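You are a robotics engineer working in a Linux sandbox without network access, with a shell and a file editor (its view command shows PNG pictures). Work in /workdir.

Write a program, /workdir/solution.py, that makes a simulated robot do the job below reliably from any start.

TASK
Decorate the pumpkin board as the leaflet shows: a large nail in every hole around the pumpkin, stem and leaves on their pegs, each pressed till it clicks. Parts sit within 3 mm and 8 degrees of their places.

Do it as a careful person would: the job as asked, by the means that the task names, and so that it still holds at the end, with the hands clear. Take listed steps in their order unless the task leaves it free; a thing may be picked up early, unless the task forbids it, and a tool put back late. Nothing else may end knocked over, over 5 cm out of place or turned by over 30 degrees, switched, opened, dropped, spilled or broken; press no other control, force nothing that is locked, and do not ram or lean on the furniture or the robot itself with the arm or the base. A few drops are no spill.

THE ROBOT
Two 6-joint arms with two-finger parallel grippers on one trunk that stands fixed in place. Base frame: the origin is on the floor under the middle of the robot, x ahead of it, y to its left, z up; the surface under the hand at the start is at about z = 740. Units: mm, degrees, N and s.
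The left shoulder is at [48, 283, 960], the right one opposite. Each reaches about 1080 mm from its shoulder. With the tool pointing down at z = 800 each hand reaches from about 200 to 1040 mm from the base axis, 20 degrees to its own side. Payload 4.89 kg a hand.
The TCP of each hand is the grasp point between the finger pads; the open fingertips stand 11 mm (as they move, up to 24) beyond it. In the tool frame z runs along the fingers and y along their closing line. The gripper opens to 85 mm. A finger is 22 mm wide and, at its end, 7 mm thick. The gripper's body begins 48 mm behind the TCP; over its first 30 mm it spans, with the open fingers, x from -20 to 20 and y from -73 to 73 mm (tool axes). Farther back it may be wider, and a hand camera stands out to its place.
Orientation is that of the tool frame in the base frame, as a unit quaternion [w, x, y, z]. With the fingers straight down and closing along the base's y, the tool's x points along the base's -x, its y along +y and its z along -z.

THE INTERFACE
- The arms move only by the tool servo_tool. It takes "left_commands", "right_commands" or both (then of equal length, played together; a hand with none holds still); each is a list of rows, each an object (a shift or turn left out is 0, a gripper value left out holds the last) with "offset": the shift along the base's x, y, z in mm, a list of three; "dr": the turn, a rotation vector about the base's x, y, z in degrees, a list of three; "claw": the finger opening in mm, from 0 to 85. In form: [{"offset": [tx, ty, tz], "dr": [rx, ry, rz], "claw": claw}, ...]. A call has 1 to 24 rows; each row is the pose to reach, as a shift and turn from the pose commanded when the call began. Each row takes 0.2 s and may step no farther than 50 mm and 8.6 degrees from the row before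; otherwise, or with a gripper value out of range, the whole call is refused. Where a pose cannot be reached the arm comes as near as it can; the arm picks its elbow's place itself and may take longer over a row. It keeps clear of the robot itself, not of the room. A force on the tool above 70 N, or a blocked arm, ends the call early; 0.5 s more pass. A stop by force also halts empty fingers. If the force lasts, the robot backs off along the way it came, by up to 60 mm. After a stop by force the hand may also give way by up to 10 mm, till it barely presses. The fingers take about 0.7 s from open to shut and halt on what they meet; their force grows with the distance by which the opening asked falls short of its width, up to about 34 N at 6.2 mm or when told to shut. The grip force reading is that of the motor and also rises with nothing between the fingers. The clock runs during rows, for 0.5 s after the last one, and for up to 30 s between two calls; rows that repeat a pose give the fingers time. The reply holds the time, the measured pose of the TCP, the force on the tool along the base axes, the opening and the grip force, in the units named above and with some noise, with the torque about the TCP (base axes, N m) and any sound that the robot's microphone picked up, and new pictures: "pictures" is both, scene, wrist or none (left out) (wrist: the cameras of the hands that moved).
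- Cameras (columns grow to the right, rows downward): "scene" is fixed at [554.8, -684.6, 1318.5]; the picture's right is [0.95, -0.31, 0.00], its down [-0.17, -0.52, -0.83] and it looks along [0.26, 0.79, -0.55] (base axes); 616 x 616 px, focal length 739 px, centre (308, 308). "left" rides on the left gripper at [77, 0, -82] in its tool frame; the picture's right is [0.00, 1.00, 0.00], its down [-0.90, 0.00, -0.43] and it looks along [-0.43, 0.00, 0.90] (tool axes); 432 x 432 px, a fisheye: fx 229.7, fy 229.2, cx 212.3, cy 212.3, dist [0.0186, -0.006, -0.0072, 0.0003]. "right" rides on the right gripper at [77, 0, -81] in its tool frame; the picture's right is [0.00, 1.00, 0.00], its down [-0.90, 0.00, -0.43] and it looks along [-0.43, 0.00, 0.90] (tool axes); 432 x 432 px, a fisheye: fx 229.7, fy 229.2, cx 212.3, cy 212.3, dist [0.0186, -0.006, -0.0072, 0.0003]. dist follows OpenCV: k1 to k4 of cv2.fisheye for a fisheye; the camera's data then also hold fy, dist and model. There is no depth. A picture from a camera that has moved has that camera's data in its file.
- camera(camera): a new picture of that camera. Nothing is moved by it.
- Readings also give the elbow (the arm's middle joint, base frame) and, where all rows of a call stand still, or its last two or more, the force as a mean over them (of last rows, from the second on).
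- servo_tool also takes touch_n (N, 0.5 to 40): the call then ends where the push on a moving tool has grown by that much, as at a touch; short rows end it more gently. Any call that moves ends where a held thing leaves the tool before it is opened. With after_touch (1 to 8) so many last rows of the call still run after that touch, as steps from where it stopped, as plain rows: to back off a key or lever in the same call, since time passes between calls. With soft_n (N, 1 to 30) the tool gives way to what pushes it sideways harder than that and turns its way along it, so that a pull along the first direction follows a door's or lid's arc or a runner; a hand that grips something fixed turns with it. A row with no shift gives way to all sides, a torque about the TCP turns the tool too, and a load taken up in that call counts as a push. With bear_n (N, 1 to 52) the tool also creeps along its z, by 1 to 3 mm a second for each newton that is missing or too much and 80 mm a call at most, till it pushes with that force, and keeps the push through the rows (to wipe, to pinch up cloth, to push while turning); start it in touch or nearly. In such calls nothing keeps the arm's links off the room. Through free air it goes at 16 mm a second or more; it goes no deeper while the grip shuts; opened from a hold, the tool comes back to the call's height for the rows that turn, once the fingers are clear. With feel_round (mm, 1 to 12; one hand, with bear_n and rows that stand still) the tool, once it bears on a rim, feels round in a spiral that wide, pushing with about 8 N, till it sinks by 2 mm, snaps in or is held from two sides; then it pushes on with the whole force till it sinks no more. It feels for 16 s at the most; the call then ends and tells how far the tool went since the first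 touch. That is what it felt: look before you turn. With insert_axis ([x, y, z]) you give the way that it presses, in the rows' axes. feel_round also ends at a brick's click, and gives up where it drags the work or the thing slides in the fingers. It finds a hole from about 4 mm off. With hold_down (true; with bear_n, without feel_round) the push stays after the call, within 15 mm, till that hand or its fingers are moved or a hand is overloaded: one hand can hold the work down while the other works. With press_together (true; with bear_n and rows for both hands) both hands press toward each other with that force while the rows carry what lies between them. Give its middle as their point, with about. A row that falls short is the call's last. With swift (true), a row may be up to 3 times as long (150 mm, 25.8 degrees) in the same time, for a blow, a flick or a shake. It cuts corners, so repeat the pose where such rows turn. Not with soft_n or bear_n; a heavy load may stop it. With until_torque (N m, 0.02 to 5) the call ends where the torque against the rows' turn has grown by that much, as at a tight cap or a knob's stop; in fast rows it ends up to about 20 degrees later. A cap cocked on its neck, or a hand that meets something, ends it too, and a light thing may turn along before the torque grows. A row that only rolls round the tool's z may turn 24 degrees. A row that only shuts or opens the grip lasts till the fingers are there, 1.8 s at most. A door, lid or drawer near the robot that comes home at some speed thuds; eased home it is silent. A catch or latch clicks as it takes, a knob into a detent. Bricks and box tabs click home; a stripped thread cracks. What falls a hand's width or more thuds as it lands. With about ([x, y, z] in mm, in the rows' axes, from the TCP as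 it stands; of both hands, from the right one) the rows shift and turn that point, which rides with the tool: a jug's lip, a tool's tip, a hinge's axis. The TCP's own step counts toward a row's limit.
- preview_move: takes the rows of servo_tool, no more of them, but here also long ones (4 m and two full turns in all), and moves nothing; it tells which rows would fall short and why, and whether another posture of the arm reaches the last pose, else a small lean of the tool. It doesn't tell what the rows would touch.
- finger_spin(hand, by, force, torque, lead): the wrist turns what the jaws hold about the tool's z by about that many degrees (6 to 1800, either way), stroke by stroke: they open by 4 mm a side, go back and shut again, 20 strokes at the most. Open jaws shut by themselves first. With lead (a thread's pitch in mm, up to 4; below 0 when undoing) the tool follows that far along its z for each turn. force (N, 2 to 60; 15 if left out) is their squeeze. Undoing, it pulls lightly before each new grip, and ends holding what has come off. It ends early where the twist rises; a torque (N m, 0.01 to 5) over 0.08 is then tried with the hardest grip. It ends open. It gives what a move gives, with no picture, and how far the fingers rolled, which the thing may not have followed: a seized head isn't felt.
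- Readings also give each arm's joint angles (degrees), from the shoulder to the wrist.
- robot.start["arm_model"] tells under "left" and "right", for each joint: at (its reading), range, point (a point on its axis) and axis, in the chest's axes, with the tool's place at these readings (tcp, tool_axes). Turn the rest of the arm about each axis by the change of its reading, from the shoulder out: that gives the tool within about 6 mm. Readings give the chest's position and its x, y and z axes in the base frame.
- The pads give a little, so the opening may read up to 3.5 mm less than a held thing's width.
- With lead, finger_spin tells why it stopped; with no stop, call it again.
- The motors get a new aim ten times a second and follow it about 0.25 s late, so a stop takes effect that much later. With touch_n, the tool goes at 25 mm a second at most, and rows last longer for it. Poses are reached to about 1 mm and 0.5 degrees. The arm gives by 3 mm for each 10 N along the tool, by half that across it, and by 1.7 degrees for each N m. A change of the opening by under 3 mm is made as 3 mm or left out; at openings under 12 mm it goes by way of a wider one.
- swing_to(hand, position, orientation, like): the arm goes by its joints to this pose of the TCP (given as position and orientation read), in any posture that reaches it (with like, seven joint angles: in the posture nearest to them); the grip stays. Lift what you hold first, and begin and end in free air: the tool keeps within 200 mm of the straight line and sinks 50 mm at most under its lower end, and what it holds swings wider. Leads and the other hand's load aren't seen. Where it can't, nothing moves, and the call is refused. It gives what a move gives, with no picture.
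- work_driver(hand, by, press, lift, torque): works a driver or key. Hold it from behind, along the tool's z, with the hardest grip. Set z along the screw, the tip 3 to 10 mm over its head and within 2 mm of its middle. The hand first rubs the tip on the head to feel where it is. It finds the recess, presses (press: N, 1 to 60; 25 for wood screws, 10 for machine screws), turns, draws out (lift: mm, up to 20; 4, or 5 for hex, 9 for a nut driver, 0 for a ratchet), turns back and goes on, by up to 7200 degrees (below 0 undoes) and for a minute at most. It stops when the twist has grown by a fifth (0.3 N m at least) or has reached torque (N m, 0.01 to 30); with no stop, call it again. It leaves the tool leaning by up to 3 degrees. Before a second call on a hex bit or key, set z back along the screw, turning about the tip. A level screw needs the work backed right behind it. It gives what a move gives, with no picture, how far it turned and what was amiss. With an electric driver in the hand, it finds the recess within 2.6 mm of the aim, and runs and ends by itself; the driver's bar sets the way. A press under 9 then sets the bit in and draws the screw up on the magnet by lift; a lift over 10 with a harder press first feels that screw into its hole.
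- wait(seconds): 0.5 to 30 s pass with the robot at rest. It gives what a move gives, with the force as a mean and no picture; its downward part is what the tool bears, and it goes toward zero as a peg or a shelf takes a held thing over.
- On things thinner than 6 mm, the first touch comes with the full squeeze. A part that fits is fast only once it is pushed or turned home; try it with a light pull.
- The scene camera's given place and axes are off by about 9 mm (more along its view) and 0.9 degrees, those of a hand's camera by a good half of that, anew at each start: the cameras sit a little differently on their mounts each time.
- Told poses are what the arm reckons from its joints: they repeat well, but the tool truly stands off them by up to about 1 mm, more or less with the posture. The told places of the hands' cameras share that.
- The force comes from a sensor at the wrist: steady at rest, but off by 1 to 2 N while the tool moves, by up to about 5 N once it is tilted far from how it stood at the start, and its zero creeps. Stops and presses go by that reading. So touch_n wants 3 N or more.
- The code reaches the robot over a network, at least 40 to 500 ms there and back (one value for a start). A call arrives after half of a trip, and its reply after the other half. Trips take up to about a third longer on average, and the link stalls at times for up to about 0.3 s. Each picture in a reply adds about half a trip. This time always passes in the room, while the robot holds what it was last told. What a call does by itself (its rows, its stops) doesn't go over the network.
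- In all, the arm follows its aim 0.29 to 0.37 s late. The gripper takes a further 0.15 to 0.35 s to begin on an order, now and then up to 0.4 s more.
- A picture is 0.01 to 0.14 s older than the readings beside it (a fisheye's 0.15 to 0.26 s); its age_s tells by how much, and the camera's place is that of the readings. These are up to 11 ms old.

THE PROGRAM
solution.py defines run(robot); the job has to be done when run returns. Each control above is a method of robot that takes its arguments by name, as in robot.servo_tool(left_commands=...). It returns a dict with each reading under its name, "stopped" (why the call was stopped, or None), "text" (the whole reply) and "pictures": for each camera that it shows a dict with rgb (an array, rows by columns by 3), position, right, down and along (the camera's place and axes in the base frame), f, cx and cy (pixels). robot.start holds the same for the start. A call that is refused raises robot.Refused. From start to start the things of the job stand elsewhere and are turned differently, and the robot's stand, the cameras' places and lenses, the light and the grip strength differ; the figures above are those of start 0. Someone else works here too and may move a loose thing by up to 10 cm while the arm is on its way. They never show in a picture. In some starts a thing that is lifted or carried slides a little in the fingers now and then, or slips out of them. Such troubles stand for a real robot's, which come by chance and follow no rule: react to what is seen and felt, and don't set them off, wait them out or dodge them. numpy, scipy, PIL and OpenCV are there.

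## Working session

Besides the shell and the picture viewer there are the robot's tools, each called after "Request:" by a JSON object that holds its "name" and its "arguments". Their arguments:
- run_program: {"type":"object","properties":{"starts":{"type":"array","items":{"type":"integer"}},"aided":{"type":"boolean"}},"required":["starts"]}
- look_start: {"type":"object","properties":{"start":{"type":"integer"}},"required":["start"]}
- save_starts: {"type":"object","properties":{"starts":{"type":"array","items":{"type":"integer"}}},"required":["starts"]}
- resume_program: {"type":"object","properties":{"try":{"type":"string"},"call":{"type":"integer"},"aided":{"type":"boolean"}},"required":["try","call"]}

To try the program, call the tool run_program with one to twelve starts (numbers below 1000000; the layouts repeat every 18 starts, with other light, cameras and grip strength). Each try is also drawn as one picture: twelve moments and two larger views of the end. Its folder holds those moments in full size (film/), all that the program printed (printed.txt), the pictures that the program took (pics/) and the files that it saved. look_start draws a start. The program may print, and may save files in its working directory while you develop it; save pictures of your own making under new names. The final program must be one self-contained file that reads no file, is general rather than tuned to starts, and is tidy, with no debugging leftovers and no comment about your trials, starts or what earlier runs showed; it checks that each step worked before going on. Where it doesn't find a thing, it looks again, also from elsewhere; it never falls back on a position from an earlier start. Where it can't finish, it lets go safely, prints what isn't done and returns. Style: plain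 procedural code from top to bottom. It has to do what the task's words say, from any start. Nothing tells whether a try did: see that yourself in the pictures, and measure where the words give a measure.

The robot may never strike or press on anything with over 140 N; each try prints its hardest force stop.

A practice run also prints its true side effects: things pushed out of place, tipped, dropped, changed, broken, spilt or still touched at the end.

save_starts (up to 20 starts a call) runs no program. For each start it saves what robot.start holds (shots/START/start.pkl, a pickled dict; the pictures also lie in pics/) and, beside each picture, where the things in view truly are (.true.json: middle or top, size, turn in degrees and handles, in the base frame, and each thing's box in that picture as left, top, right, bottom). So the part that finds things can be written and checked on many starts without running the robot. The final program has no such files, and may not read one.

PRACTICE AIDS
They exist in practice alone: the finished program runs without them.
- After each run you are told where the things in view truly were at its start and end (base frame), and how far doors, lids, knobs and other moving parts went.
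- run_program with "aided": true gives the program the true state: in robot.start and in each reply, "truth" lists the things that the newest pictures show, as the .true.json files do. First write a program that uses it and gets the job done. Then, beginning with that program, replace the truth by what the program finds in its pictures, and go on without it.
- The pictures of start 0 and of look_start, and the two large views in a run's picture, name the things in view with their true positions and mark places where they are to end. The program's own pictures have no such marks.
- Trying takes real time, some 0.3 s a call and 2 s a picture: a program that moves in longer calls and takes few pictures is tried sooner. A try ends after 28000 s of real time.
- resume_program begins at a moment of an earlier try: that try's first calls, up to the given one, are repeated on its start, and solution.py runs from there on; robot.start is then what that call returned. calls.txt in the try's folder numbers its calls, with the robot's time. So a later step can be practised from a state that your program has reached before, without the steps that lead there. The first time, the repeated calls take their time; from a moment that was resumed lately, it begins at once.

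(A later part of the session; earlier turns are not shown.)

```bash
cd /workdir; cat src/40_map.py src/50_things.py
```

```text
# ---------------------------------------------------------------- the table and what stands on it

CORNER, CELLS = np.array([280.0, -780.0]), (1600, 1000)
TALL, WALL, LEAFLET_LEAN = 270.0, 2000.0, 27.0


def cells(step):
    """The middle of every step-th cell of the table's map, which has one cell to the mm."""
    return np.stack(np.meshgrid(np.arange(0, CELLS[1], step), np.arange(0, CELLS[0], step)), -1) + CORNER


def enlarge(layer, step):
    shift = np.array([[step, 0, 0], [0, step, 0]], np.float32)
    return cv2.warpAffine(layer.astype(np.float32), shift, CELLS[::-1], borderMode=cv2.BORDER_REPLICATE)


def lookup(layer, points):
    k = np.round(np.asarray(points)[..., :2] - CORNER).astype(int)
    return layer[np.clip(k[..., 1], 0, CELLS[0] - 1), np.clip(k[..., 0], 0, CELLS[1] - 1)]


def paint(layer, outline, value, margin=0):
    points = [np.round((outline - CORNER) * 16).astype(np.int32)]
    cv2.fillPoly(layer, points, value, shift=4)
    if margin:
        cv2.polylines(layer, points, True, value, 2 * margin, shift=4)


def grown(layer, radius):
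    return cv2.dilate(layer, cv2.getStructuringElement(cv2.MORPH_ELLIPSE, (2 * radius + 1, 2 * radius + 1)))


def learn_table_hue(hand, pics):
    """The table is the bluest large thing in view; all hues are measured from it."""
    hues = np.concatenate([pic['hue'][::4, ::4][pic['clear'][::4, ::4] > 0] for pic in pics])
    S['table hue'][hand] = np.median(hues[hues.sum(1) < np.median(hues.sum(1))], 0)


def hue_at(pic, points):
    return sample(pic, points, 'hue') - S['table hue'][pic['hand']]


def view_weight(pic, points):
    """Near views from straight above count most."""
    distance = np.linalg.norm(points - pic['place'], axis=-1)
    return visible(pic, points) * (distance / 200) ** -4 * (np.abs(pic['place'][2] - points[..., 2]) / distance) ** 6


def hue_mosaic(pics, points, height):
    total, weight = np.zeros(points.shape[:-1] + (2,)), np.zeros(points.shape[:-1])
    for pic in pics:
        near = np.linalg.norm(points - pic['place'][:2], axis=-1) < 1.5 * (pic['place'][2] - S['table'][pic['hand']])
        if near.any():
            surface = at_height(points, S['table'][pic['hand']] + height)[near]
            w = view_weight(pic, surface) ** 2
            total[near] += w[:, None] * hue_at(pic, surface)
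            weight[near] += w
    return (total / (weight[..., None] + 1e-30)).astype(np.float32), weight > 0


def carve(pics, bare, step):
    """For each cell, the height from which on some view shows the bare table behind it."""
    points = cells(step)
    covered = (lookup(bare, points) == 0) & (lookup(grown(bare, 120), points) > 0)
    levels = np.r_[np.arange(4, 60, 6.0), np.arange(64, TALL, 12.0)]
    column = np.repeat(points[covered][:, None], len(levels), 1)
    free = np.zeros(column.shape[:2], bool)
    open_table = cv2.erode(bare, np.ones((5, 5)))
    for pic in pics:
        table = S['table'][pic['hand']]
        near = np.linalg.norm(column[:, 0] - pic['place'][:2], axis=1) < 420
        spots = at_height(column[near], table + levels)
        drop = pic['place'][2] - spots[..., 2:]
        behind = pic['place'] + (spots - pic['place']) * (pic['place'][2] - table) / np.maximum(drop, 1)
        free[near] |= (visible(pic, spots) & (drop[..., 0] > 20) & (lookup(open_table, behind) > 0)
                       & (hue_at(pic, spots).sum(-1) < 0.05))
    free = free[:, :-2] & free[:, 1:-1] & free[:, 2:]
    heights = np.where(lookup(bare, points) > 0, 0, TALL).astype(np.float32)
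    heights[covered] = np.where(free.any(1), levels[free.argmax(1)], TALL)
    tall = grown(np.where(heights > 80, cv2.medianBlur(heights, 3), 0), 4)
    return enlarge(np.where(heights > 0, np.maximum(heights, tall), 0), step)


def match_outline(likeness, allowed, points, outline, yaws):
    """Where the outline best encloses the likeness, within the allowed cells: pose and score."""
    inside, outside = (likeness * allowed).astype(np.float32), likeness.astype(np.float32)
    step = points[0, 1, 0] - points[0, 0, 0]
    half = int(np.linalg.norm(outline, axis=1).max() / step) + 6
    best = (np.zeros(3), -1.0)
    for yaw in yaws:
        body = np.zeros((2 * half + 1, 2 * half + 1), np.float32)
        corners = placed(np.array([0, 0, yaw]), outline) / step + half
        cv2.fillPoly(body, [np.round(corners * 16).astype(np.int32)], 1, shift=4)
        band = grown(body, round(8 / step)) - body
        body = cv2.erode(body, np.ones((2, 2)))
        score = cv2.filter2D(inside, -1, body / body.sum()) - cv2.filter2D(outside, -1, band / band.sum())
        row, column = np.unravel_index(score.argmax(), score.shape)
        if score[row, column] > best[1]:
            best = np.r_[points[row, column], yaw], score[row, column]
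    return best


def fit_outline(pics, outline, pose, foot, thick, spacing, reaches=(4.0, 2.5, 1.5)):
    """Fits a flat coloured thing's silhouette; returns the pose and the share of its edge that agrees."""
    points, normals = edge_points(outline, spacing)
    for pic in pics:
        red, green, blue = np.moveaxis(pic['rgb'], -1, 0)
        balance = np.exp(S['table hue'][pic['hand']])
        pic['pale'] = blue * balance[1] - (green + red / balance[0]) / 2
    for reach in reaches:
        where, out = placed(pose, points), placed(np.r_[0, 0, pose[2]], normals)
        targets, in_view = [], 0
        for pic in pics:
            facing = ((pic['place'][:2] - where) * out).sum(1) > 0
            z = S['table'][pic['hand']] + foot + np.where(facing, 0, thick)
            offset, rise = edge_offsets(pic, where, out, z[:, None], reach, 'pale')
            in_view += np.isfinite(rise).sum()
            good = np.flatnonzero(np.nan_to_num(rise) > 4)
            targets.append((good, where[good] + offset[good, None] * out[good], np.where(facing[good], 0.6, 1.0)))
        index, target, weight = (np.concatenate(column) for column in zip(*targets))
        if len(index) < 8:
            return pose, 0.0
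        start = pose
        fit = least_squares(lambda p: np.r_[weight * ((placed(p, points[index]) - target) * out[index]).sum(1),
                                            0.05 * (p - start)], pose, loss='cauchy', f_scale=0.25 * reach)
        pose = fit.x
    return pose, (np.abs(fit.fun[:-3]) < 0.8).sum() / in_view


def find_blocks(pics, heights):
    """The flat wooden blocks, which are as thick as the board."""
    points = cells(3)
    hue, _ = hue_mosaic(pics, points, BOARD_THICK)
    wood, allowed = np.clip(hue.sum(-1) / 0.1 - 1.2, 0, 1), lookup(heights, points) < 130
    blocks = []
    for _ in range(4):
        pose, score = match_outline(wood, allowed, points, BLOCK, np.arange(0, 180, 6.0))
        if score < 0.45:
            break
        near = sorted(pics, key=lambda pic: np.linalg.norm(pic['place'][:2] - pose[:2]))[:8]
        pose, agreement = fit_outline(near, BLOCK, pose, 0, BOARD_THICK, 8, (6.0, 3.0, 2.0))
        if agreement > 0.5:
            blocks.append(pose)
        allowed &= np.linalg.norm(points - pose[:2], axis=-1) > 60
    return blocks


def slabs():
    """The board and the blocks, each as its pose and outline."""
    return [(S['board'], BOARD_HALF * SQUARE)] + [(pose, BLOCK) for pose in S['blocks']]


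def lean_leaflet(heights):
    """No view gets behind the leaflet, so it is mapped as a wall; it truly leans back from its foot."""
    first = int(S['board'][0] - CORNER[0])
    tall = heights[:, first:] >= TALL - 1
    foot = first + tall.argmax(1)
    labels, _ = ndimage.label(tall.any(1) & (np.abs(foot - foot[int(S['board'][1] - CORNER[1])]) < 20))
    rows = labels == labels[int(S['board'][1] - CORNER[1])]
    if 330 < rows.sum() < 520:
        depth = np.arange(CELLS[1]) - np.percentile(foot[rows], 20) + 6
        region = np.ix_(ndimage.binary_dilation(rows, iterations=25), depth > -20)
        heights[region] = np.minimum(heights[region], np.maximum(depth[depth > -20], 0) / np.tan(np.radians(LEAFLET_LEAN)))


def table_edges(bare):
    """The map's columns of the table's front and back edges and the row of its left edge; walls stand at the last two."""
    rows = bare[bare.any(1)]
    fronts, backs = rows.argmax(1), CELLS[1] - rows[:, ::-1].argmax(1)
    front = int(np.median(fronts))
    left = np.percentile(CELLS[0] - bare[::-1, front + 40:front + 540].argmax(0), 35)
    return front, int(np.median(backs[backs >= np.percentile(backs, 80)])), int(left)


def map_table(pics):
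    """Maps the table's extent, the blocks, and the height of everything that isn't part of the job."""
    hue, seen = hue_mosaic(pics, cells(2), 0)
    covered = ((cv2.GaussianBlur(hue.sum(-1), (0, 0), 1) > 0.06) | ~seen).astype(np.uint8)
    covered = enlarge(cv2.morphologyEx(covered, cv2.MORPH_OPEN, np.ones((4, 4))), 2)
    labels, _ = ndimage.label(covered < 0.5)
    bare = (labels == 1 + np.bincount(labels.ravel())[1:].argmax()).astype(np.uint8)
    paint(bare, placed(S['board'], BOARD_HALF * SQUARE), 0)
    heights = carve(pics, bare, 4)
    S['blocks'] = find_blocks(pics, heights)
    for pose, outline in slabs():
        paint(heights, placed(pose, outline), 0, 22)
    lean_leaflet(heights)
    front, back, left = table_edges(bare)
    S['front'], S['left'] = CORNER + (front, left)
    heights[:, :front + 27] = 0
    heights[left + 5:] = heights[:, back + 5:] = WALL
    S['others'] = heights
    S['foreign'] = cv2.morphologyEx((heights > 0).astype(np.uint8), cv2.MORPH_OPEN,
                                    cv2.getStructuringElement(cv2.MORPH_ELLIPSE, (55, 55)))


def supports(margin=0):
    """The height of the flat surface under each cell: the table, the board or a block."""
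    layer = np.zeros(CELLS, np.float32)
    for pose, outline in slabs():
        paint(layer, placed(pose, outline), BOARD_THICK, margin)
    return layer


# ---------------------------------------------------------------- finding the parts and the nails

def part_outline(name):
    """The part's outline, anticlockwise, about its hole and in the axes that it has on the board."""
    if name == 'stem':
        return STEM_CORNERS - PEGS[name]
    base, tip = LEAF_ENDS[name] - PEGS[name]
    spine = np.linspace(base, tip, len(LEAF_HALF_WIDTHS))
    across = LEAF_HALF_WIDTHS[:, None] * along(heading_of(tip - base) + 90)
    return np.r_[spine - across, (spine + across)[-2:0:-1]]


def part_likeness(name, hue):
    red, yellow = hue[..., 0], hue[..., 1]
    if name == 'yellow leaf':
        return np.clip((yellow - 0.55) / 0.2, 0, 1) * (red > 0.08) * (red < 0.5)
    if name == 'green leaf':
        return np.clip((yellow - 0.12) / 0.15, 0, 1) * (red < 0.03)
    return np.clip((red + yellow - 0.1) / 0.12, 0, 1) * (red > 0.4 * yellow) * (red < 0.6)


def find_part(name, pics, points):
    """The part as a dict of its pose and the height that it lies on, or None."""
    flat = supports()
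    support = lookup(flat, points)
    hue, _ = hue_mosaic(pics, points, support + PART_THICK)
    blocks = np.zeros(CELLS, np.float32)
    for pose in S['blocks']:
        paint(blocks, placed(pose, BLOCK), 1, 4)
    likeness = part_likeness(name, hue) * ((lookup(blocks, points) == 0) | (name != 'stem'))
    allowed = lookup(S['foreign'], points) == 0
    outline = part_outline(name)
    for _ in range(3):
        pose, score = match_outline(likeness, allowed, points, outline, np.arange(0, 360, 8.0))
        if score < 0.45:
            return None
        foot = float(lookup(flat, placed(pose, outline.mean(0))))
        near = sorted(pics, key=lambda pic: -view_weight(pic, at_height(pose, S['table'][pic['hand']])))[:3]
        fits = [fit_outline(near, outline, start, foot, PART_THICK, 3) for start in part_starts(name, pose)]
        fitted, agreement = max(fits, key=lambda fit: fit[1])
        if agreement > 0.45:
            return dict(name=name, pose=fitted, foot=foot, agreement=agreement, score=score)
        allowed &= np.linalg.norm(points - placed(pose, outline.mean(0)), axis=-1) > 20
    return None


def part_starts(name, pose):
    """The pose itself and, since a leaf looks much the same both ways round, its reverse."""
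    middle = part_outline(name).mean(0)
    reverse = np.r_[placed(pose, 2 * middle), pose[2] + 180]
    return [pose] if name == 'stem' else [pose, reverse]


def surface_kinds():
    """Labels each cell by the even ground that a lying nail would show against; 0 where there is none."""
    kinds = (grown(S['others'], 5) < 12).astype(np.uint8)
    kinds[:, :int(S['front'] - CORNER[0]) + 25] = 0
    board = S['board']
    for pose, outline, kind in [(board, BOARD_HALF * SQUARE, 2)] + [(pose, BLOCK, 4) for pose in S['blocks']]:
        paint(kinds, placed(pose, outline), 0, 2 if kind == 2 else 1)
        paint(kinds, placed(pose, outline - 3 * np.sign(outline)), kind)
    paint(kinds, placed(board, PUMPKIN), 0, 3)
    paint(kinds, placed(board, PUMPKIN - 3 * PUMPKIN_NORMALS), 3)
    for hole in HOLES:
        paint(kinds, placed(board, hole + 4 * SQUARE), 0)
    for name, peg in PEGS.items():
        paint(kinds, placed(board, peg + part_outline(name)), 0, 5)
    return kinds


def relief(pics, points, step, kinds, flat):
    """Fine light and dark marks at the points (x, y, height over the table), and where they are seen."""
    total, weight = np.zeros(points.shape[:2], np.float32), np.zeros(points.shape[:2], np.float32)
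    for pic in pics:
        table = S['table'][pic['hand']]
        near = np.abs(points[..., :2] - pic['place'][:2]).max(-1) < 1.1 * (pic['place'][2] - table)
        if not near.any():
            continue
        window = ndimage.find_objects(near.astype(int))[0]
        spots = points[window] + table * UP
        sight = (pic['place'] - spots) / (pic['place'][2] - spots[..., 2:])
        rise = points[window][..., 2:]
        kind = lookup(kinds, spots)
        ground = lookup(flat, spots)
        usable = visible(pic, spots) & (lookup(kinds, spots - sight * (rise - ground[..., None])) == kind)
        usable &= lookup(flat, spots + sight * np.maximum(BOARD_THICK + 1.5 - rise, 0)) <= ground
        usable &= (hue_at(pic, spots).sum(-1) < 0.3) | (kind == 4)
        level = np.log(np.maximum(sample(pic, spots, 'grey', cv2.INTER_CUBIC), 0) + 25)
        marks = np.zeros_like(level)
        for value in np.unique(kind[kind > 0]):
            mask = (usable & (kind == value)).astype(np.float32)
            around, share = (cv2.GaussianBlur(a, (0, 0), 6 / step) for a in (level * mask, mask))
            marks += mask * (level - around / (share + 1e-6))
        w = view_weight(pic, spots) * usable * (kind > 0)
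        total[window] += w * marks
        weight[window] += w
    return total / np.maximum(weight, 0.03), (weight > 0.015).astype(np.float32)


def shifted(image, step, s, t=0.0):
    """The image as it is s mm along its rows and t mm down its columns from each pixel."""
    shift = np.array([[1, 0, -s / step], [0, 1, -t / step]], np.float32)
    return cv2.warpAffine(image, shift, image.shape[::-1])


def ridges(marks, step, length):
    """How much brighter than both its sides a streak of this length along the rows is."""
    line = cv2.GaussianBlur(marks, (0, 0), sigmaX=0.3 * length / step, sigmaY=0.5 / step)
    return line - np.maximum(shifted(line, step, 0, 3.2), shifted(line, step, 0, -3.2))


def shank_strength(marks, step):
    """How well a streak of a nail's length, and no longer, lies along the rows about each pixel."""
    ridge = ridges(marks, step, 9)
    pieces = np.array([shifted(ridge, step, s) for s in (-11, -4, 4, 11)])
    beyond = np.maximum(shifted(ridge, step, -28), 0) + np.maximum(shifted(ridge, step, 28), 0)
    return 0.5 * (pieces.min(0) + pieces.mean(0)) - 0.35 * beyond


PATCH = grid(np.zeros(2), 40, 0.5)[60:-60]


def nail_looks():
    """A lying nail's shank, head, cast shadow and halo over PATCH, for light from all round."""
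    def drawn(outline, blur):
        image = np.zeros(PATCH.shape[:2], np.float32)
        corners = (outline - [HEAD_BACK, 0] - PATCH[0, 0]) * 8 - 0.5
        large = cv2.fillPoly(cv2.resize(image, None, fx=4, fy=4), [np.round(corners + 2).astype(np.int32)], 1)
        return cv2.GaussianBlur(cv2.resize(large, image.shape[::-1], interpolation=cv2.INTER_AREA), (0, 0), 2 * blur)

    shank = np.array([(0, -1.3), (NAIL_LENGTH - 3, -1.3), (NAIL_LENGTH, 0), (NAIL_LENGTH - 3, 1.3), (0, 1.3)])
    heights = HEAD_RADIUS - shank[:, :1] * np.tan(np.radians(NAIL_SLOPE))
    rim = HEAD_RADIUS * along(np.arange(0, 360, 20.0))
    body, head = drawn(shank, 0.6), drawn(SQUARE * [0.8, 5.2], 0.6)
    aside = 1 - np.clip(body + head, 0, 1)
    halo = -(drawn(shank * [1, 2], 2.5) * np.linspace(1.3, 0, PATCH.shape[1]) + drawn(rim, 2.5)) * aside
    looks = []
    for light in [length * along(bearing) for length in (0.5, 1.0) for bearing in range(0, 360, 30)]:
        disc = (HEAD_RADIUS + rim[:, :1]) * light + rim * [0, 1] + np.sign(rim[:, :1] * light[0]) * [0.7, 0]
        cast = np.maximum(drawn(shank * [1, 1.3] + heights * light, 1.0), drawn(disc, 1.0))
        looks.append([body, head, -cast * aside, halo])
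    return np.array(looks, np.float32)


NAIL_LOOKS = nail_looks()


def nail_patch(pics, pose, foot, ground, slope):
    height = foot + np.clip(3.4 - PATCH[..., 0] * np.tan(np.radians(slope)), 1.2, HEAD_RADIUS)
    return relief(pics, at_height(placed(pose, PATCH), height), 0.5, *ground)


def straighten(marks, pose):
    """Moves the pose onto the streak that the patch shows."""
    s, t = np.arange(-15, 15.1, 3.0), np.arange(-3, 3.1, 0.5)
    ridge = np.maximum(ridges(marks, 0.5, 5), 0)[np.ix_(20 + (2 * t).astype(int), 80 + (2 * s).astype(int))]
    share = np.maximum(ridge - 0.5 * ridge.max(0), 0) + 1e-9
    slope, offset = np.polyfit(s, t @ share / share.sum(0), 1, w=np.sqrt(ridge.max(0) + 1e-3))
    return np.r_[placed(pose, [0, offset]), pose[2] + np.degrees(np.arctan(slope))]


def slide_to_head(marks, seen, pose):
    """Moves the pose along the streak to where a nail explains most of what endless stripes would not."""
    shifts, shares = np.arange(-16, 17, 2), []
    looks = NAIL_LOOKS[..., 16:-24]
    for shift in shifts:
        window = np.s_[:, 16 + shift:PATCH.shape[1] - 24 + shift]
        w = seen[window]
        data, model = (w * (a - (w * a).sum(-1, keepdims=True) / (w.sum(-1, keepdims=True) + 1e-6))
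                       for a in (np.clip(marks[window], -0.3, 0.3), looks))
        data, model = data.ravel(), model.reshape(len(looks), 4, -1)
        overlap = model @ data
        amounts = np.linalg.solve(model @ model.transpose(0, 2, 1) + np.diag([0.5, 4, 2, 20]), overlap[..., None])[..., 0]
        explained = (amounts * overlap).sum(1) * (amounts[:, 2] + amounts[:, 3] > 0)
        shares.append(explained.max() / (data @ data + 0.012 ** 2 * len(data)))
    k = int(np.clip(np.argmax(shares), 1, len(shifts) - 2))
    a, b, c = shares[k - 1:k + 2]
    shift = shifts[k] / 2 + np.clip(0.5 * (a - c) / min(a - 2 * b + c, -1e-9), -1, 1)
    return np.r_[placed(pose, [shift, 0]), pose[2]], max(shares)


def fit_lying_nail(pics, pose, foot, ground):
    """Refines a nail's pose, finds which end is the head and scores it."""
    light = polarity(ground[0], pose)
    pose = straighten(light * nail_patch(pics, pose, foot, ground, 0)[0], pose)
    fits = []
    for start in (pose, pose + [0, 0, 180]):
        marks, seen = nail_patch(pics, start, foot, ground, NAIL_SLOPE)
        fits.append(slide_to_head(marks, seen, start))
    pose = max(fits, key=lambda fit: fit[1])[0]
    pose = straighten(light * nail_patch(pics, pose, foot, ground, NAIL_SLOPE)[0], pose)
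    marks, seen = nail_patch(pics, pose, foot, ground, NAIL_SLOPE)
    pose, share = slide_to_head(marks, seen, pose)
    strength = shank_strength(light * marks, 0.5)[19:22, 76:85].max()
    return dict(name='nail', pose=pose, foot=foot, standing=False, score=share * np.clip(strength / 0.04, 0, 1),
                doubt=min(fits[0][1], fits[1][1]) / (max(fits[0][1], fits[1][1]) + 1e-9), strength=strength)


def polarity(kinds, points):
    """A nail shows light on the table and the pumpkin, dark on white and on wood."""
    return np.where(np.isin(lookup(kinds, points), (2, 4)), -1, 1).astype(np.float32)


def find_lying_nails(pics, points, least=0.25):
    """The lying nails as dicts of pose (middle, heading from head to tip), foot and score, the surest first."""
    ground = surface_kinds(), supports(1)
    marks = relief(pics, at_height(points, lookup(ground[1], points) + 3.4), 1.0, *ground)[0] * polarity(ground[0], points)
    size = int(np.hypot(*marks.shape))
    middle = (points[0, 0] + points[-1, -1]) / 2
    peaks = []
    for heading in np.arange(0, 180, 6.0):
        frame = np.r_[placed(np.r_[middle, heading], [-size / 2, -size / 2]), heading]
        back = np.c_[along(heading), along(heading + 90), frame[:2] - points[0, 0]]
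        turned = cv2.warpAffine(marks, back, (size, size), flags=cv2.INTER_LINEAR | cv2.WARP_INVERSE_MAP)
        score = shank_strength(turned, 1.0)
        for row, column in np.argwhere((score == cv2.dilate(score, np.ones((7, 21)))) & (score > 0.015)):
            peaks.append((score[row, column], np.r_[placed(frame, [column, row]), heading]))
    nails, tried = [], []
    for _, pose in sorted(peaks, key=lambda peak: -peak[0]):
        if len(tried) < 80 and not any(same_nail(pose, other) for other in tried):
            tried.append(pose)
            near = sorted(pics, key=lambda pic: -view_weight(pic, at_height(pose, S['table'][pic['hand']])))
            nails.append(fit_lying_nail(near[:8], pose, float(lookup(ground[1], pose)), ground))
    nails = sorted((nail for nail in nails if nail['score'] > least), key=lambda nail: -nail['score'])
    return [nail for k, nail in enumerate(nails) if not any(same_nail(nail['pose'], other['pose']) for other in nails[:k])]


def same_nail(a, b):
    gap = placed(np.r_[0, 0, -b[2]], a[:2] - b[:2])
    return abs(gap[0]) < 26 and abs(gap[1]) < 4 or np.linalg.norm(gap) < 8


def find_standing_nails(pics):
    """Nails that stand in a block: their heads hide the wood in every view."""
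    nails = []
    r = np.linalg.norm(grid(np.zeros(2), 9, 0.5), axis=-1)
    disc, ring = ((mask / mask.sum()).astype(np.float32) for mask in (r < HEAD_RADIUS - 0.5, (r > 6.5) & (r < 9)))
    for pose in S['blocks']:
        local = grid(np.zeros(2), 76, 0.5)[76:-76]
        points = placed(pose, local)
        total, weight = np.zeros(local.shape[:2]), np.zeros(local.shape[:2])
        for pic in pics:
            top = board_top(pic['hand'])
            spots = at_height(points, top + NAIL_STANDS)
            behind = pic['place'] + (spots - pic['place']) * (pic['place'][2] - top) / (pic['place'][2] - spots[..., 2:])
            inside = np.abs(placed(np.r_[0, 0, -pose[2]], behind[..., :2] - pose[:2])) < BLOCK[2] - 2
            w = view_weight(pic, spots) * inside.all(-1)
            total += w * np.clip(hue_at(pic, spots).sum(-1) / 0.18 - 0.7, 0, 1)
            weight += w
        wood = np.where(weight > 0.01, total / (weight + 1e-9), 1).astype(np.float32)
        score = cv2.filter2D(wood, -1, ring) - cv2.filter2D(wood, -1, disc)
        for row, column in np.argwhere((score == ndimage.maximum_filter(score, 25)) & (score > 0.55)):
            nails.append(dict(name='nail', pose=np.r_[points[row, column], 0], standing=True, foot=BOARD_THICK,
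                              score=score[row, column]))
    return nails
```

```bash
cd /workdir; cat src/60_plan.py src/65_grips.py
```

```text
# ---------------------------------------------------------------- reach, room and ways
# A hand's pose is (x, y, z, yaw, tilt), with the TCP's place.

ARM_BASE = np.array([60.0, 420.0, 960.0])
UPPER_ARM, FOREARM, ARM_OFFSET, WRIST_LINK, WRIST_TO_TCP = 425.0, 392.2, 134.0, 100.0, 241.8
BALL = np.array([(0, 0, -1)] + [(*(r * along(a)), z) for r, z in ((0.7, -0.7), (1, 0)) for a in range(0, 360, 45)])
NO_LOAD = np.zeros((0, 3))
CRUISE = 52.0


def pose_for(point, spot, yaw, tilt):
    """The pose that brings a point of the tool's frame to a spot."""
    return np.r_[spot - attitude(yaw, tilt) @ point, yaw, tilt]


def moved(pose, shift):
    return pose + np.r_[shift, 0, 0]


def raised(pose, height):
    return moved(pose, height * UP)


def carried(poses, points):
    """Points of the tool's frame in the base frame."""
    return poses[..., None, :3] + points @ np.swapaxes(attitude(poses[..., 3], poses[..., 4]), -1, -2)


def posture(hand, poses):
    """The arm's stretch, heading and wrist roll at each pose, and points along its wrist and forearm."""
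    base = ARM_BASE * [1, SIDE[hand], 1]
    axes = attitude(poses[:, 3], poses[:, 4])
    x, z = axes[..., 0], axes[..., 2]
    wrist = poses[:, :3] - WRIST_TO_TCP * z - base
    lean = np.degrees(np.arcsin(np.minimum(ARM_OFFSET / np.hypot(*wrist.T[:2]), 1)))
    heading = heading_of(wrist.T) + SIDE[hand] * lean
    ahead, aside = at_height(along(heading), 0), at_height(along(heading + 90), 0)
    link = np.cross(z, aside)
    link /= np.linalg.norm(link, axis=1, keepdims=True)
    knuckle = wrist - WRIST_LINK * link
    out, up = (knuckle * ahead).sum(1), knuckle[:, 2]
    span = np.hypot(out, up)
    roll = np.degrees(np.arctan2((x * np.cross(link, z)).sum(1), -(x * link).sum(1)))
    rise = np.arctan2(up, out) + np.arccos(np.minimum((UPPER_ARM ** 2 + span ** 2 - FOREARM ** 2) / (2 * UPPER_ARM * span), 1))
    elbow = UPPER_ARM * (np.cos(rise)[:, None] * ahead + np.sin(rise)[:, None] * UP)
    end = knuckle + SIDE[hand] * ARM_OFFSET * aside
    bones = ((wrist + 90 * z, wrist - 20 * z, 4), (wrist, knuckle - 20 * link, 4), (knuckle, end, 5), (end, elbow, 9))
    return span, heading, roll, base + np.concatenate([np.linspace(a, b, n, axis=1) for a, b, n in bones], 1)


def strain(hand, poses):
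    """How near each pose is to the arm's limits: 0 well inside, infinite out of reach."""
    span, _, roll, _ = posture(hand, poses)
    cost = (np.maximum(span - 740, 0) / 45) ** 2 + np.maximum(np.abs(roll) - 155, 0) / 15
    return np.where((span < 809) & (span > 220) & (np.abs(roll) < 172), cost, np.inf)


def skin(box, spacing):
    """Points all over a box's faces."""
    lines = [np.linspace(a, b, int(np.ceil(abs(b - a) / spacing)) + 1) for a, b in np.reshape(box, (3, 2))]
    points = np.stack(np.meshgrid(*lines, indexing='ij'), -1)
    outer = np.ones(points.shape[:3], bool)
    outer[1:-1, 1:-1, 1:-1] = False
    return points[outer]


@lru_cache(None)
def hand_points(opening):
    """Points on the finger ends, and on the rest of the hand with its camera."""
    boxes = finger_boxes(opening)
    ends = [skin(box, 4) for box in boxes[0::4] + boxes[1::4]]
    boxes = boxes[2::4] + boxes[3::4] + [(-20, 20, -40, 40, -70, -48), (55, 99, -22, 22, -104, -60),
                                         (40, 77, -15, 15, -140, -100), (-62, -40, -20, 20, -125, -78)]
    barrel = [(*(radius * along(a)), z) for z, radius in ((-64, 38), (-80, 40), (-100, 43), (-120, 45), (-140, 45))
              for a in range(0, 360, 15)]
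    return np.concatenate(ends), np.concatenate([skin(box, 10) for box in boxes] + [barrel])


def shapes_of(thing):
    """A loose thing as outlines, each with its height over the table."""
    if thing['name'] != 'nail':
        return [(placed(thing['pose'], part_outline(thing['name'])), thing['foot'] + PART_THICK)]
    if thing['standing']:
        return [(placed(thing['pose'], HEAD_RADIUS * SQUARE), thing['foot'] + NAIL_STANDS)]
    return [(placed(thing['pose'], SQUARE * [NAIL_LENGTH / 2, 1]), thing['foot'] + 7),
            (placed(thing['pose'], SQUARE * [1, HEAD_RADIUS] - [HEAD_BACK, 0]), thing['foot'] + 2 * HEAD_RADIUS)]


def obstacles(hand, without=None, foot=0.0):
    """Height maps of all that is in a hand's way, widened for its finger ends, its body and its arm."""
    shapes = [shape for thing in S['loose'] if thing is not without for shape in shapes_of(thing)]
    for name, peg in PEGS.items():
        outline, height = (part_outline(name), PART_THICK) if name in S['set'] else (PEG_HALF * SQUARE, PEG_TALL)
        shapes.append((placed(S['board'], peg + outline), BOARD_THICK + height))
    shapes += [(placed(S['board'], hole + HEAD_RADIUS * SQUARE), BOARD_THICK + NAIL_STANDS + 2)
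               for k, hole in enumerate(HOLES) if k in S['set']]
    shapes += [(S['pose'][other][:2] + 120 * along(np.arange(0, 360, 30)), WALL) for other in HANDS if other != hand]
    heights = supports()
    for outline, height in sorted(shapes, key=lambda shape: shape[1]):
        paint(heights, outline, float(height))
    heights = np.maximum(heights, S['others'])
    heights[heights > foot + 0.5] += 1.5
    body = grown(heights, 5)
    return dict(tight=grown(heights, 1), roomy=grown(heights, 3), body=body, arm=cv2.dilate(body, np.ones((25, 25))))


def is_clear(hand, poses, opening, room, gap=0.0, load=NO_LOAD, fit='roomy'):
    """At which of the poses the arm, the hand and its load stay the gap above everything."""
    ends, body = hand_points(round(opening))
    clear = np.ones(len(poses), bool)
    for points, layer, margin in ((np.r_[ends, load], fit, 0), (body, 'body', 2), (None, 'arm', 8)):
        if clear.any():
            if points is None:
                spots = (posture(hand, poses[clear])[3][:, :, None] + 45 * BALL).reshape(clear.sum(), -1, 3)
            else:
                spots = carried(poses[clear], points)
            clear[clear] = (spots[..., 2] - S['table'][hand] - lookup(room[layer], spots) >= gap + margin).all(1)
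    return clear


def unwound(hand, pose):
    """The same pose, with its yaw counted within the wrist's range."""
    heading = posture(hand, pose[None])[1][0]
    return np.r_[pose[:3], heading + wrap(pose[3] - heading), pose[4]]


def between(start, goal, pivot=0.0, step=40.0):
    """Rows from one pose to another; seen from above, a point pivot mm behind the TCP goes straight."""
    def back(poses):
        return pivot * attitude(poses[..., 3], poses[..., 4])[..., :2, 2]

    swing = np.hypot(*(goal - start)[3:])
    length = np.linalg.norm((goal - start)[:3] - np.r_[back(goal) - back(start), 0]) + pivot * np.radians(swing)
    shares = np.linspace(0, 1, int(max(length / step, swing / 7.2)) + 2)[1:, None]
    poses = start + shares * (goal - start)
    poses[:, :2] += back(poses) - back(start) - shares * (back(goal) - back(start))
    return poses


def route(hand, start, goal, opening, room, load=NO_LOAD):
    """Rows of a clear way between two poses in free air, or None."""
    start, goal = unwound(hand, start), unwound(hand, goal)
    middle = (start + goal) / 2
    hub = np.r_[640, 0.5 * middle[1] + 60 * SIDE[hand], max(middle[2], S['table'][hand] + 150), middle[3], 0]
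    ends = np.r_[hand_points(round(opening))[0], load]
    cruise = [raised(pose, max(S['table'][hand] + CRUISE - carried(pose, ends)[:, 2].min(), 0)) for pose in (start, goal)]
    ways = [cruise, []] if np.linalg.norm((goal - start)[:2]) > 130 else [[]]
    for height in (20, 45, 80):
        level = max(start[2], goal[2]) + height - 20
        ways += [[raised(middle, height)], [raised(start, height), raised(goal, height)],
                 [raised(start, level - start[2]), raised(goal, level - goal[2])]]
    ways += [[hub], [raised(start, 25), hub, raised(goal, 25)], [raised(start, 70), raised(hub, 60), raised(goal, 70)]]
    for way in ways:
        corners = [start, *way, goal]
        for pivot in (0.0, WRIST_TO_TCP):
            fine = np.concatenate([between(a, b, pivot, 12.0) for a, b in zip(corners, corners[1:])])
            roll = posture(hand, fine)[2]
            if (np.isfinite(strain(hand, fine)).all() and (np.abs(np.diff(roll)) < 90).all()
                    and is_clear(hand, fine, opening, room, 5.0, load).all()):
                legs = [between(a, b, pivot) for a, b in zip(corners, corners[1:])]
                return np.concatenate([np.r_[leg, leg[-1:]] for leg in legs])
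    return None


# ---------------------------------------------------------------- choosing grips and places

CAMERA = np.array([77.0, 0.0, -82.0])
HELD_HEAD = np.array([-7.3, 0.0, 20.6])
PICK_TILT = 50.0
SET_TILT = PICK_TILT - 90 + NAIL_SLOPE
NAIL_AXIS = attitude(0, SET_TILT).T @ -UP
HELD_TIP = HELD_HEAD + NAIL_LENGTH * NAIL_AXIS
PART_GRIPS = {'stem': (('sides', (0, 8), 90, 24.8), ('ends', (-9, 14), 0, 54.0)),
              'yellow leaf': (('sides', (-7, 1.2), -10.5, 34.0), ('ends', (-14.7, 3.5), 78.6, 63.5)),
              'green leaf': (('sides', (7, 1.6), 13.2, 34.0), ('ends', (14.2, 3.3), 103.2, 63.5))}
TILTS = (0, 10, -10, 20, -20, 30, -30, 40, 50)


def pad_point(width, tilt, height):
    """The middle of the pads at this height over their lowest corner."""
    s, c = np.sin(np.radians(abs(tilt))), np.cos(np.radians(tilt))
    inward = min(11, height / (2 * s + 1e-9))
    return np.array([np.sign(tilt) * (inward - 11), 0, fingertip(width) - (height - inward * s) / c])


def grips_for(thing):
    """The ways to take a thing: each brings a point of the tool to a spot of the thing."""
    def grip(kind, point, spot, yaw, tilt, width, opening, cost):
        return dict(kind=kind, point=point, spot=np.array(spot), yaw=yaw, tilt=tilt, width=width, opening=opening, cost=cost)

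    if thing['name'] != 'nail':
        return [grip(kind, pad_point(width, tilt, 4.5), (*spot, 6), yaw + flip, tilt, width, width + spare,
                     abs(tilt - 10) / 20 + (spare < 10) + 3 * (kind == 'ends'))
                for kind, spot, yaw, width in PART_GRIPS[thing['name']]
                for flip in (0, 180) for tilt in TILTS for spare in (7, 13)]
    if thing['standing']:
        return [grip('head', HELD_HEAD, (0, 0, NAIL_STANDS - 1), yaw, SET_TILT, 10.4, 20, 0) for yaw in range(0, 360, 15)]
    grips = [grip('head', HELD_HEAD, (-HEAD_BACK, 0, HEAD_RADIUS), 180, PICK_TILT, 10.4, opening, cost)
             for opening, cost in ((20, 0), (16, 1))]
    for flip, tilt in [(flip, tilt) for flip in (0, 180) for tilt in TILTS]:
        price = abs(tilt - 5) / 20
        grips += [grip('shank', pad_point(3, tilt, 3.0 - 0.1 * x), (x, 0, 3.5 - 0.1 * x), flip + skew, tilt, 2.5,
                       12 + 0.45 * abs(skew), price + abs(skew) / 15 + abs(x + 3) / 8)
                  for x in (-3, 4, 11) for skew in (0, 15, -15, 30, -30)]
        grips += [grip('faces', np.array([x, 0, fingertip(1) + 1.9]), (-HEAD_BACK, 0, HEAD_RADIUS), 90 + flip + skew, tilt,
                       1.0, 12, 1.5 + price + abs(skew) / 12 + (x / 9) ** 2)
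                  for x in (0, 5, -5, 8, -8, 11, -11) for skew in (0, 10, -10, 20, -20)]
    return grips


def grip_pose(hand, thing, grip):
    spot = np.r_[placed(thing['pose'], grip['spot'][:2]), S['table'][hand] + thing['foot'] + grip['spot'][2]]
    return pose_for(grip['point'], spot, thing['pose'][2] + grip['yaw'], grip['tilt'])


def load_of(hand, thing, grip):
    """Points on the underside of the held thing, in the tool's frame."""
    if grip['kind'] == 'head':
        return np.linspace(HELD_HEAD, HELD_TIP, 10)
    outline = np.linspace((-20, 0), (20, 0), 10) if thing['name'] == 'nail' else edge_points(part_outline(thing['name']), 4)[0]
    pose = grip_pose(hand, thing, grip)
    return (at_height(placed(thing['pose'], outline), S['table'][hand] + thing['foot']) - pose[:3]) @ attitude(*pose[3:])


def hover(hand, pose, opening, room, load=NO_LOAD, least=30):
    """The lowest pose over this one from which the hand can move off sideways, or None."""
    poses = np.array([raised(pose, least + more) for more in (0, 12, 28, 60)])
    good = np.isfinite(strain(hand, poses)) & is_clear(hand, poses, opening, room, 6.0, load)
    return poses[good.argmax()] if good.any() else None


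def can_grip(hand, thing, grip, room, fit):
    pose = grip_pose(hand, thing, grip)
    return (np.isfinite(strain(hand, pose[None])[0])
            and all(is_clear(hand, pose[None], opening, room, fit=fit)[0] for opening in (grip['opening'], grip['width']))
            and hover(hand, pose, grip['opening'], room, load_of(hand, thing, grip)) is not None)


def on_board(name):
    """The part as it is to lie."""
    return dict(name=name, pose=np.r_[placed(S['board'], PEGS[name]), S['board'][2]], foot=BOARD_THICK)


def nail_pose(hand, spot, height, yaw, tip=HELD_TIP, tilt=SET_TILT):
    """The pose that holds the nail upright, its tip at this height over a spot of the board."""
    return pose_for(tip, np.r_[spot, board_top(hand) + height], yaw, tilt)


def setting_yaws(hand, hole, room):
    """The yaws at which the hand can set a nail into the hole and see it do so, the best first."""
    spot, middle = placed(S['board'], HOLES[hole]), placed(S['board'], PUMPKIN_MIDDLE)
    others = placed(S['board'], HOLES[[k for k in range(len(HOLES)) if k in S['set']]]) - spot
    options = []
    for yaw in range(-180, 180, 10):
        poses = np.array([nail_pose(hand, spot, -14, yaw), nail_pose(hand, spot, 25, yaw),
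                          nail_pose(hand, middle - 20 * along(yaw), -3, yaw)])
        seen = placed(np.r_[0, 0, -yaw], others)
        hidden = ((np.abs(seen[:, 1]) < 12) & (np.abs(seen[:, 0] + 20) < 50)).any()
        cost = strain(hand, poses).max() + abs(posture(hand, poses)[2][0]) / 40 + 3 * hidden
        if cost < 20 and is_clear(hand, poses, 20, room, 1.0).all():
            options.append((cost, yaw))
    return [yaw for _, yaw in sorted(options)]


def leads_home(hand, thing, grip, goal, room):
    """Whether the hand can set the thing into its place without another grip."""
    if thing['name'] != 'nail':
        return can_grip(hand, on_board(goal), grip, room, 'tight')
    if ('yaws', goal) not in room:
        room['yaws', goal] = setting_yaws(hand, goal, room)
    return grip['kind'] == 'head' and len(room['yaws', goal]) > 0


def grip_key(hand, grip):
    return hand, grip['kind'], grip['yaw'], grip['tilt']


def best_grip(thing, goal, rooms, direct):
    """The cheapest way to take a thing, as (cost, hand, grip, direct), or None."""
    grips = [grip for grip in grips_for(thing) if not direct or grip['kind'] in ('head', 'sides')]
    options = []
    for hand in rooms:
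        poses = np.array([grip_pose(hand, thing, grip) for grip in grips])
        costs = strain(hand, raised(poses, 30))
        if direct and thing['name'] != 'nail':
            costs += strain(hand, np.array([raised(grip_pose(hand, on_board(goal), grip), 30) for grip in grips]))
        for cost, grip in zip(costs, grips):
            cost += grip['cost'] + (hand != S['active']) + 4 * thing['failed'].count(grip_key(hand, grip))
            options += [(cost + more, hand, grip, fit) for more, fit in ((0, 'roomy'), (2.5, 'tight')) if cost < np.inf]
    for cost, hand, grip, fit in sorted(options, key=lambda option: option[0]):
        if can_grip(hand, thing, grip, rooms[hand], fit) and (not direct or leads_home(hand, thing, grip, goal, rooms[hand])):
            return cost + 7 * (not direct), hand, grip, direct
    return None


def plan_pick(thing, goal):
    """The cheaper of taking the thing straight to its place and of laying it down handier first."""
    rooms = {hand: obstacles(hand, thing, thing['foot']) for hand in HANDS}
    plan = best_grip(thing, goal, rooms, True)
    if plan and plan[0] < 7:
        return plan
    plans = [plan for plan in (plan, best_grip(thing, goal, rooms, False)) if plan]
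    return min(plans, key=lambda plan: plan[0]) if plans else None


def plan_rest(hand, thing, grip, goal):
    """Where to lay the held thing so that it is easy to take again: the thing as it would lie, or None."""
    rooms = {other: obstacles(other) for other in HANDS}
    spots = cells(20).reshape(-1, 2)
    free = ndimage.distance_transform_edt(rooms[hand]['tight'][::4, ::4] == 0) * 4
    free = np.minimum(lookup(enlarge(free, 4), spots), spots[:, 0] - S['front'] - 25)
    costs = np.linalg.norm(spots - (590, 150 * SIDE[hand]), axis=1) + 5 * np.maximum(90 - free, 0)
    options = []
    for k in np.argsort(np.where(free > 45, costs, np.inf))[:min(60, (free > 45).sum())]:
        for heading in range(0, 360, 20):
            lying = dict(thing, pose=np.r_[spots[k], heading], foot=0.0, standing=False, failed=[])
            if can_grip(hand, lying, grip, rooms[hand], 'roomy'):
                plans = [best_grip(dict(lying, pose=lying['pose'] + [0, 0, roll]), goal, rooms, True) for roll in (-15, 15)]
                if all(plans) and abs(wrap(heading)) > 25:
                    options.append((sum(plan[0] for plan in plans) + strain(hand, grip_pose(hand, lying, grip)[None])[0], lying))
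        if options and min(cost for cost, _ in options) < 4:
            break
    return min(options, key=lambda option: option[0])[1] if options else None


def viewpoints(hand, spot, attitudes, room, opening, lowest=125):
    """Clear poses that bring the hand's camera close over a spot of the table, the best first."""
    shifts = [np.zeros(2)] + [r * along(a) for r in (30, 60, 100) for a in range(0, 360, 45)]
    places = np.array([(*shift, height) for shift in shifts for height in lowest + np.array([0, 15, 35, 60, 95, 145])])
    poses, costs = [], []
    for yaw, tilt, price in attitudes:
        axes = attitude(yaw, tilt)
        sight = -places @ axes
        aimed = (np.abs(np.degrees(np.arctan2(-sight[:, 0], sight[:, 2])) - 15) < 40) & (np.abs(sight[:, 1]) < 0.6 * sight[:, 2])
        tcp = np.r_[spot, S['table'][hand]] + places - axes @ CAMERA
        poses.append(np.c_[tcp, np.tile((yaw, tilt), (len(places), 1))][aimed])
        costs.append((price + places[:, 2] + 1.2 * np.linalg.norm(places[:, :2], axis=1))[aimed])
    poses, costs = np.concatenate(poses), np.concatenate(costs)
    costs = costs + 5 * strain(hand, poses)
    for k in np.argsort(costs)[:np.isfinite(costs).sum()]:
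        if is_clear(hand, poses[k][None], opening, room, 10.0)[0]:
            yield poses[k]
```

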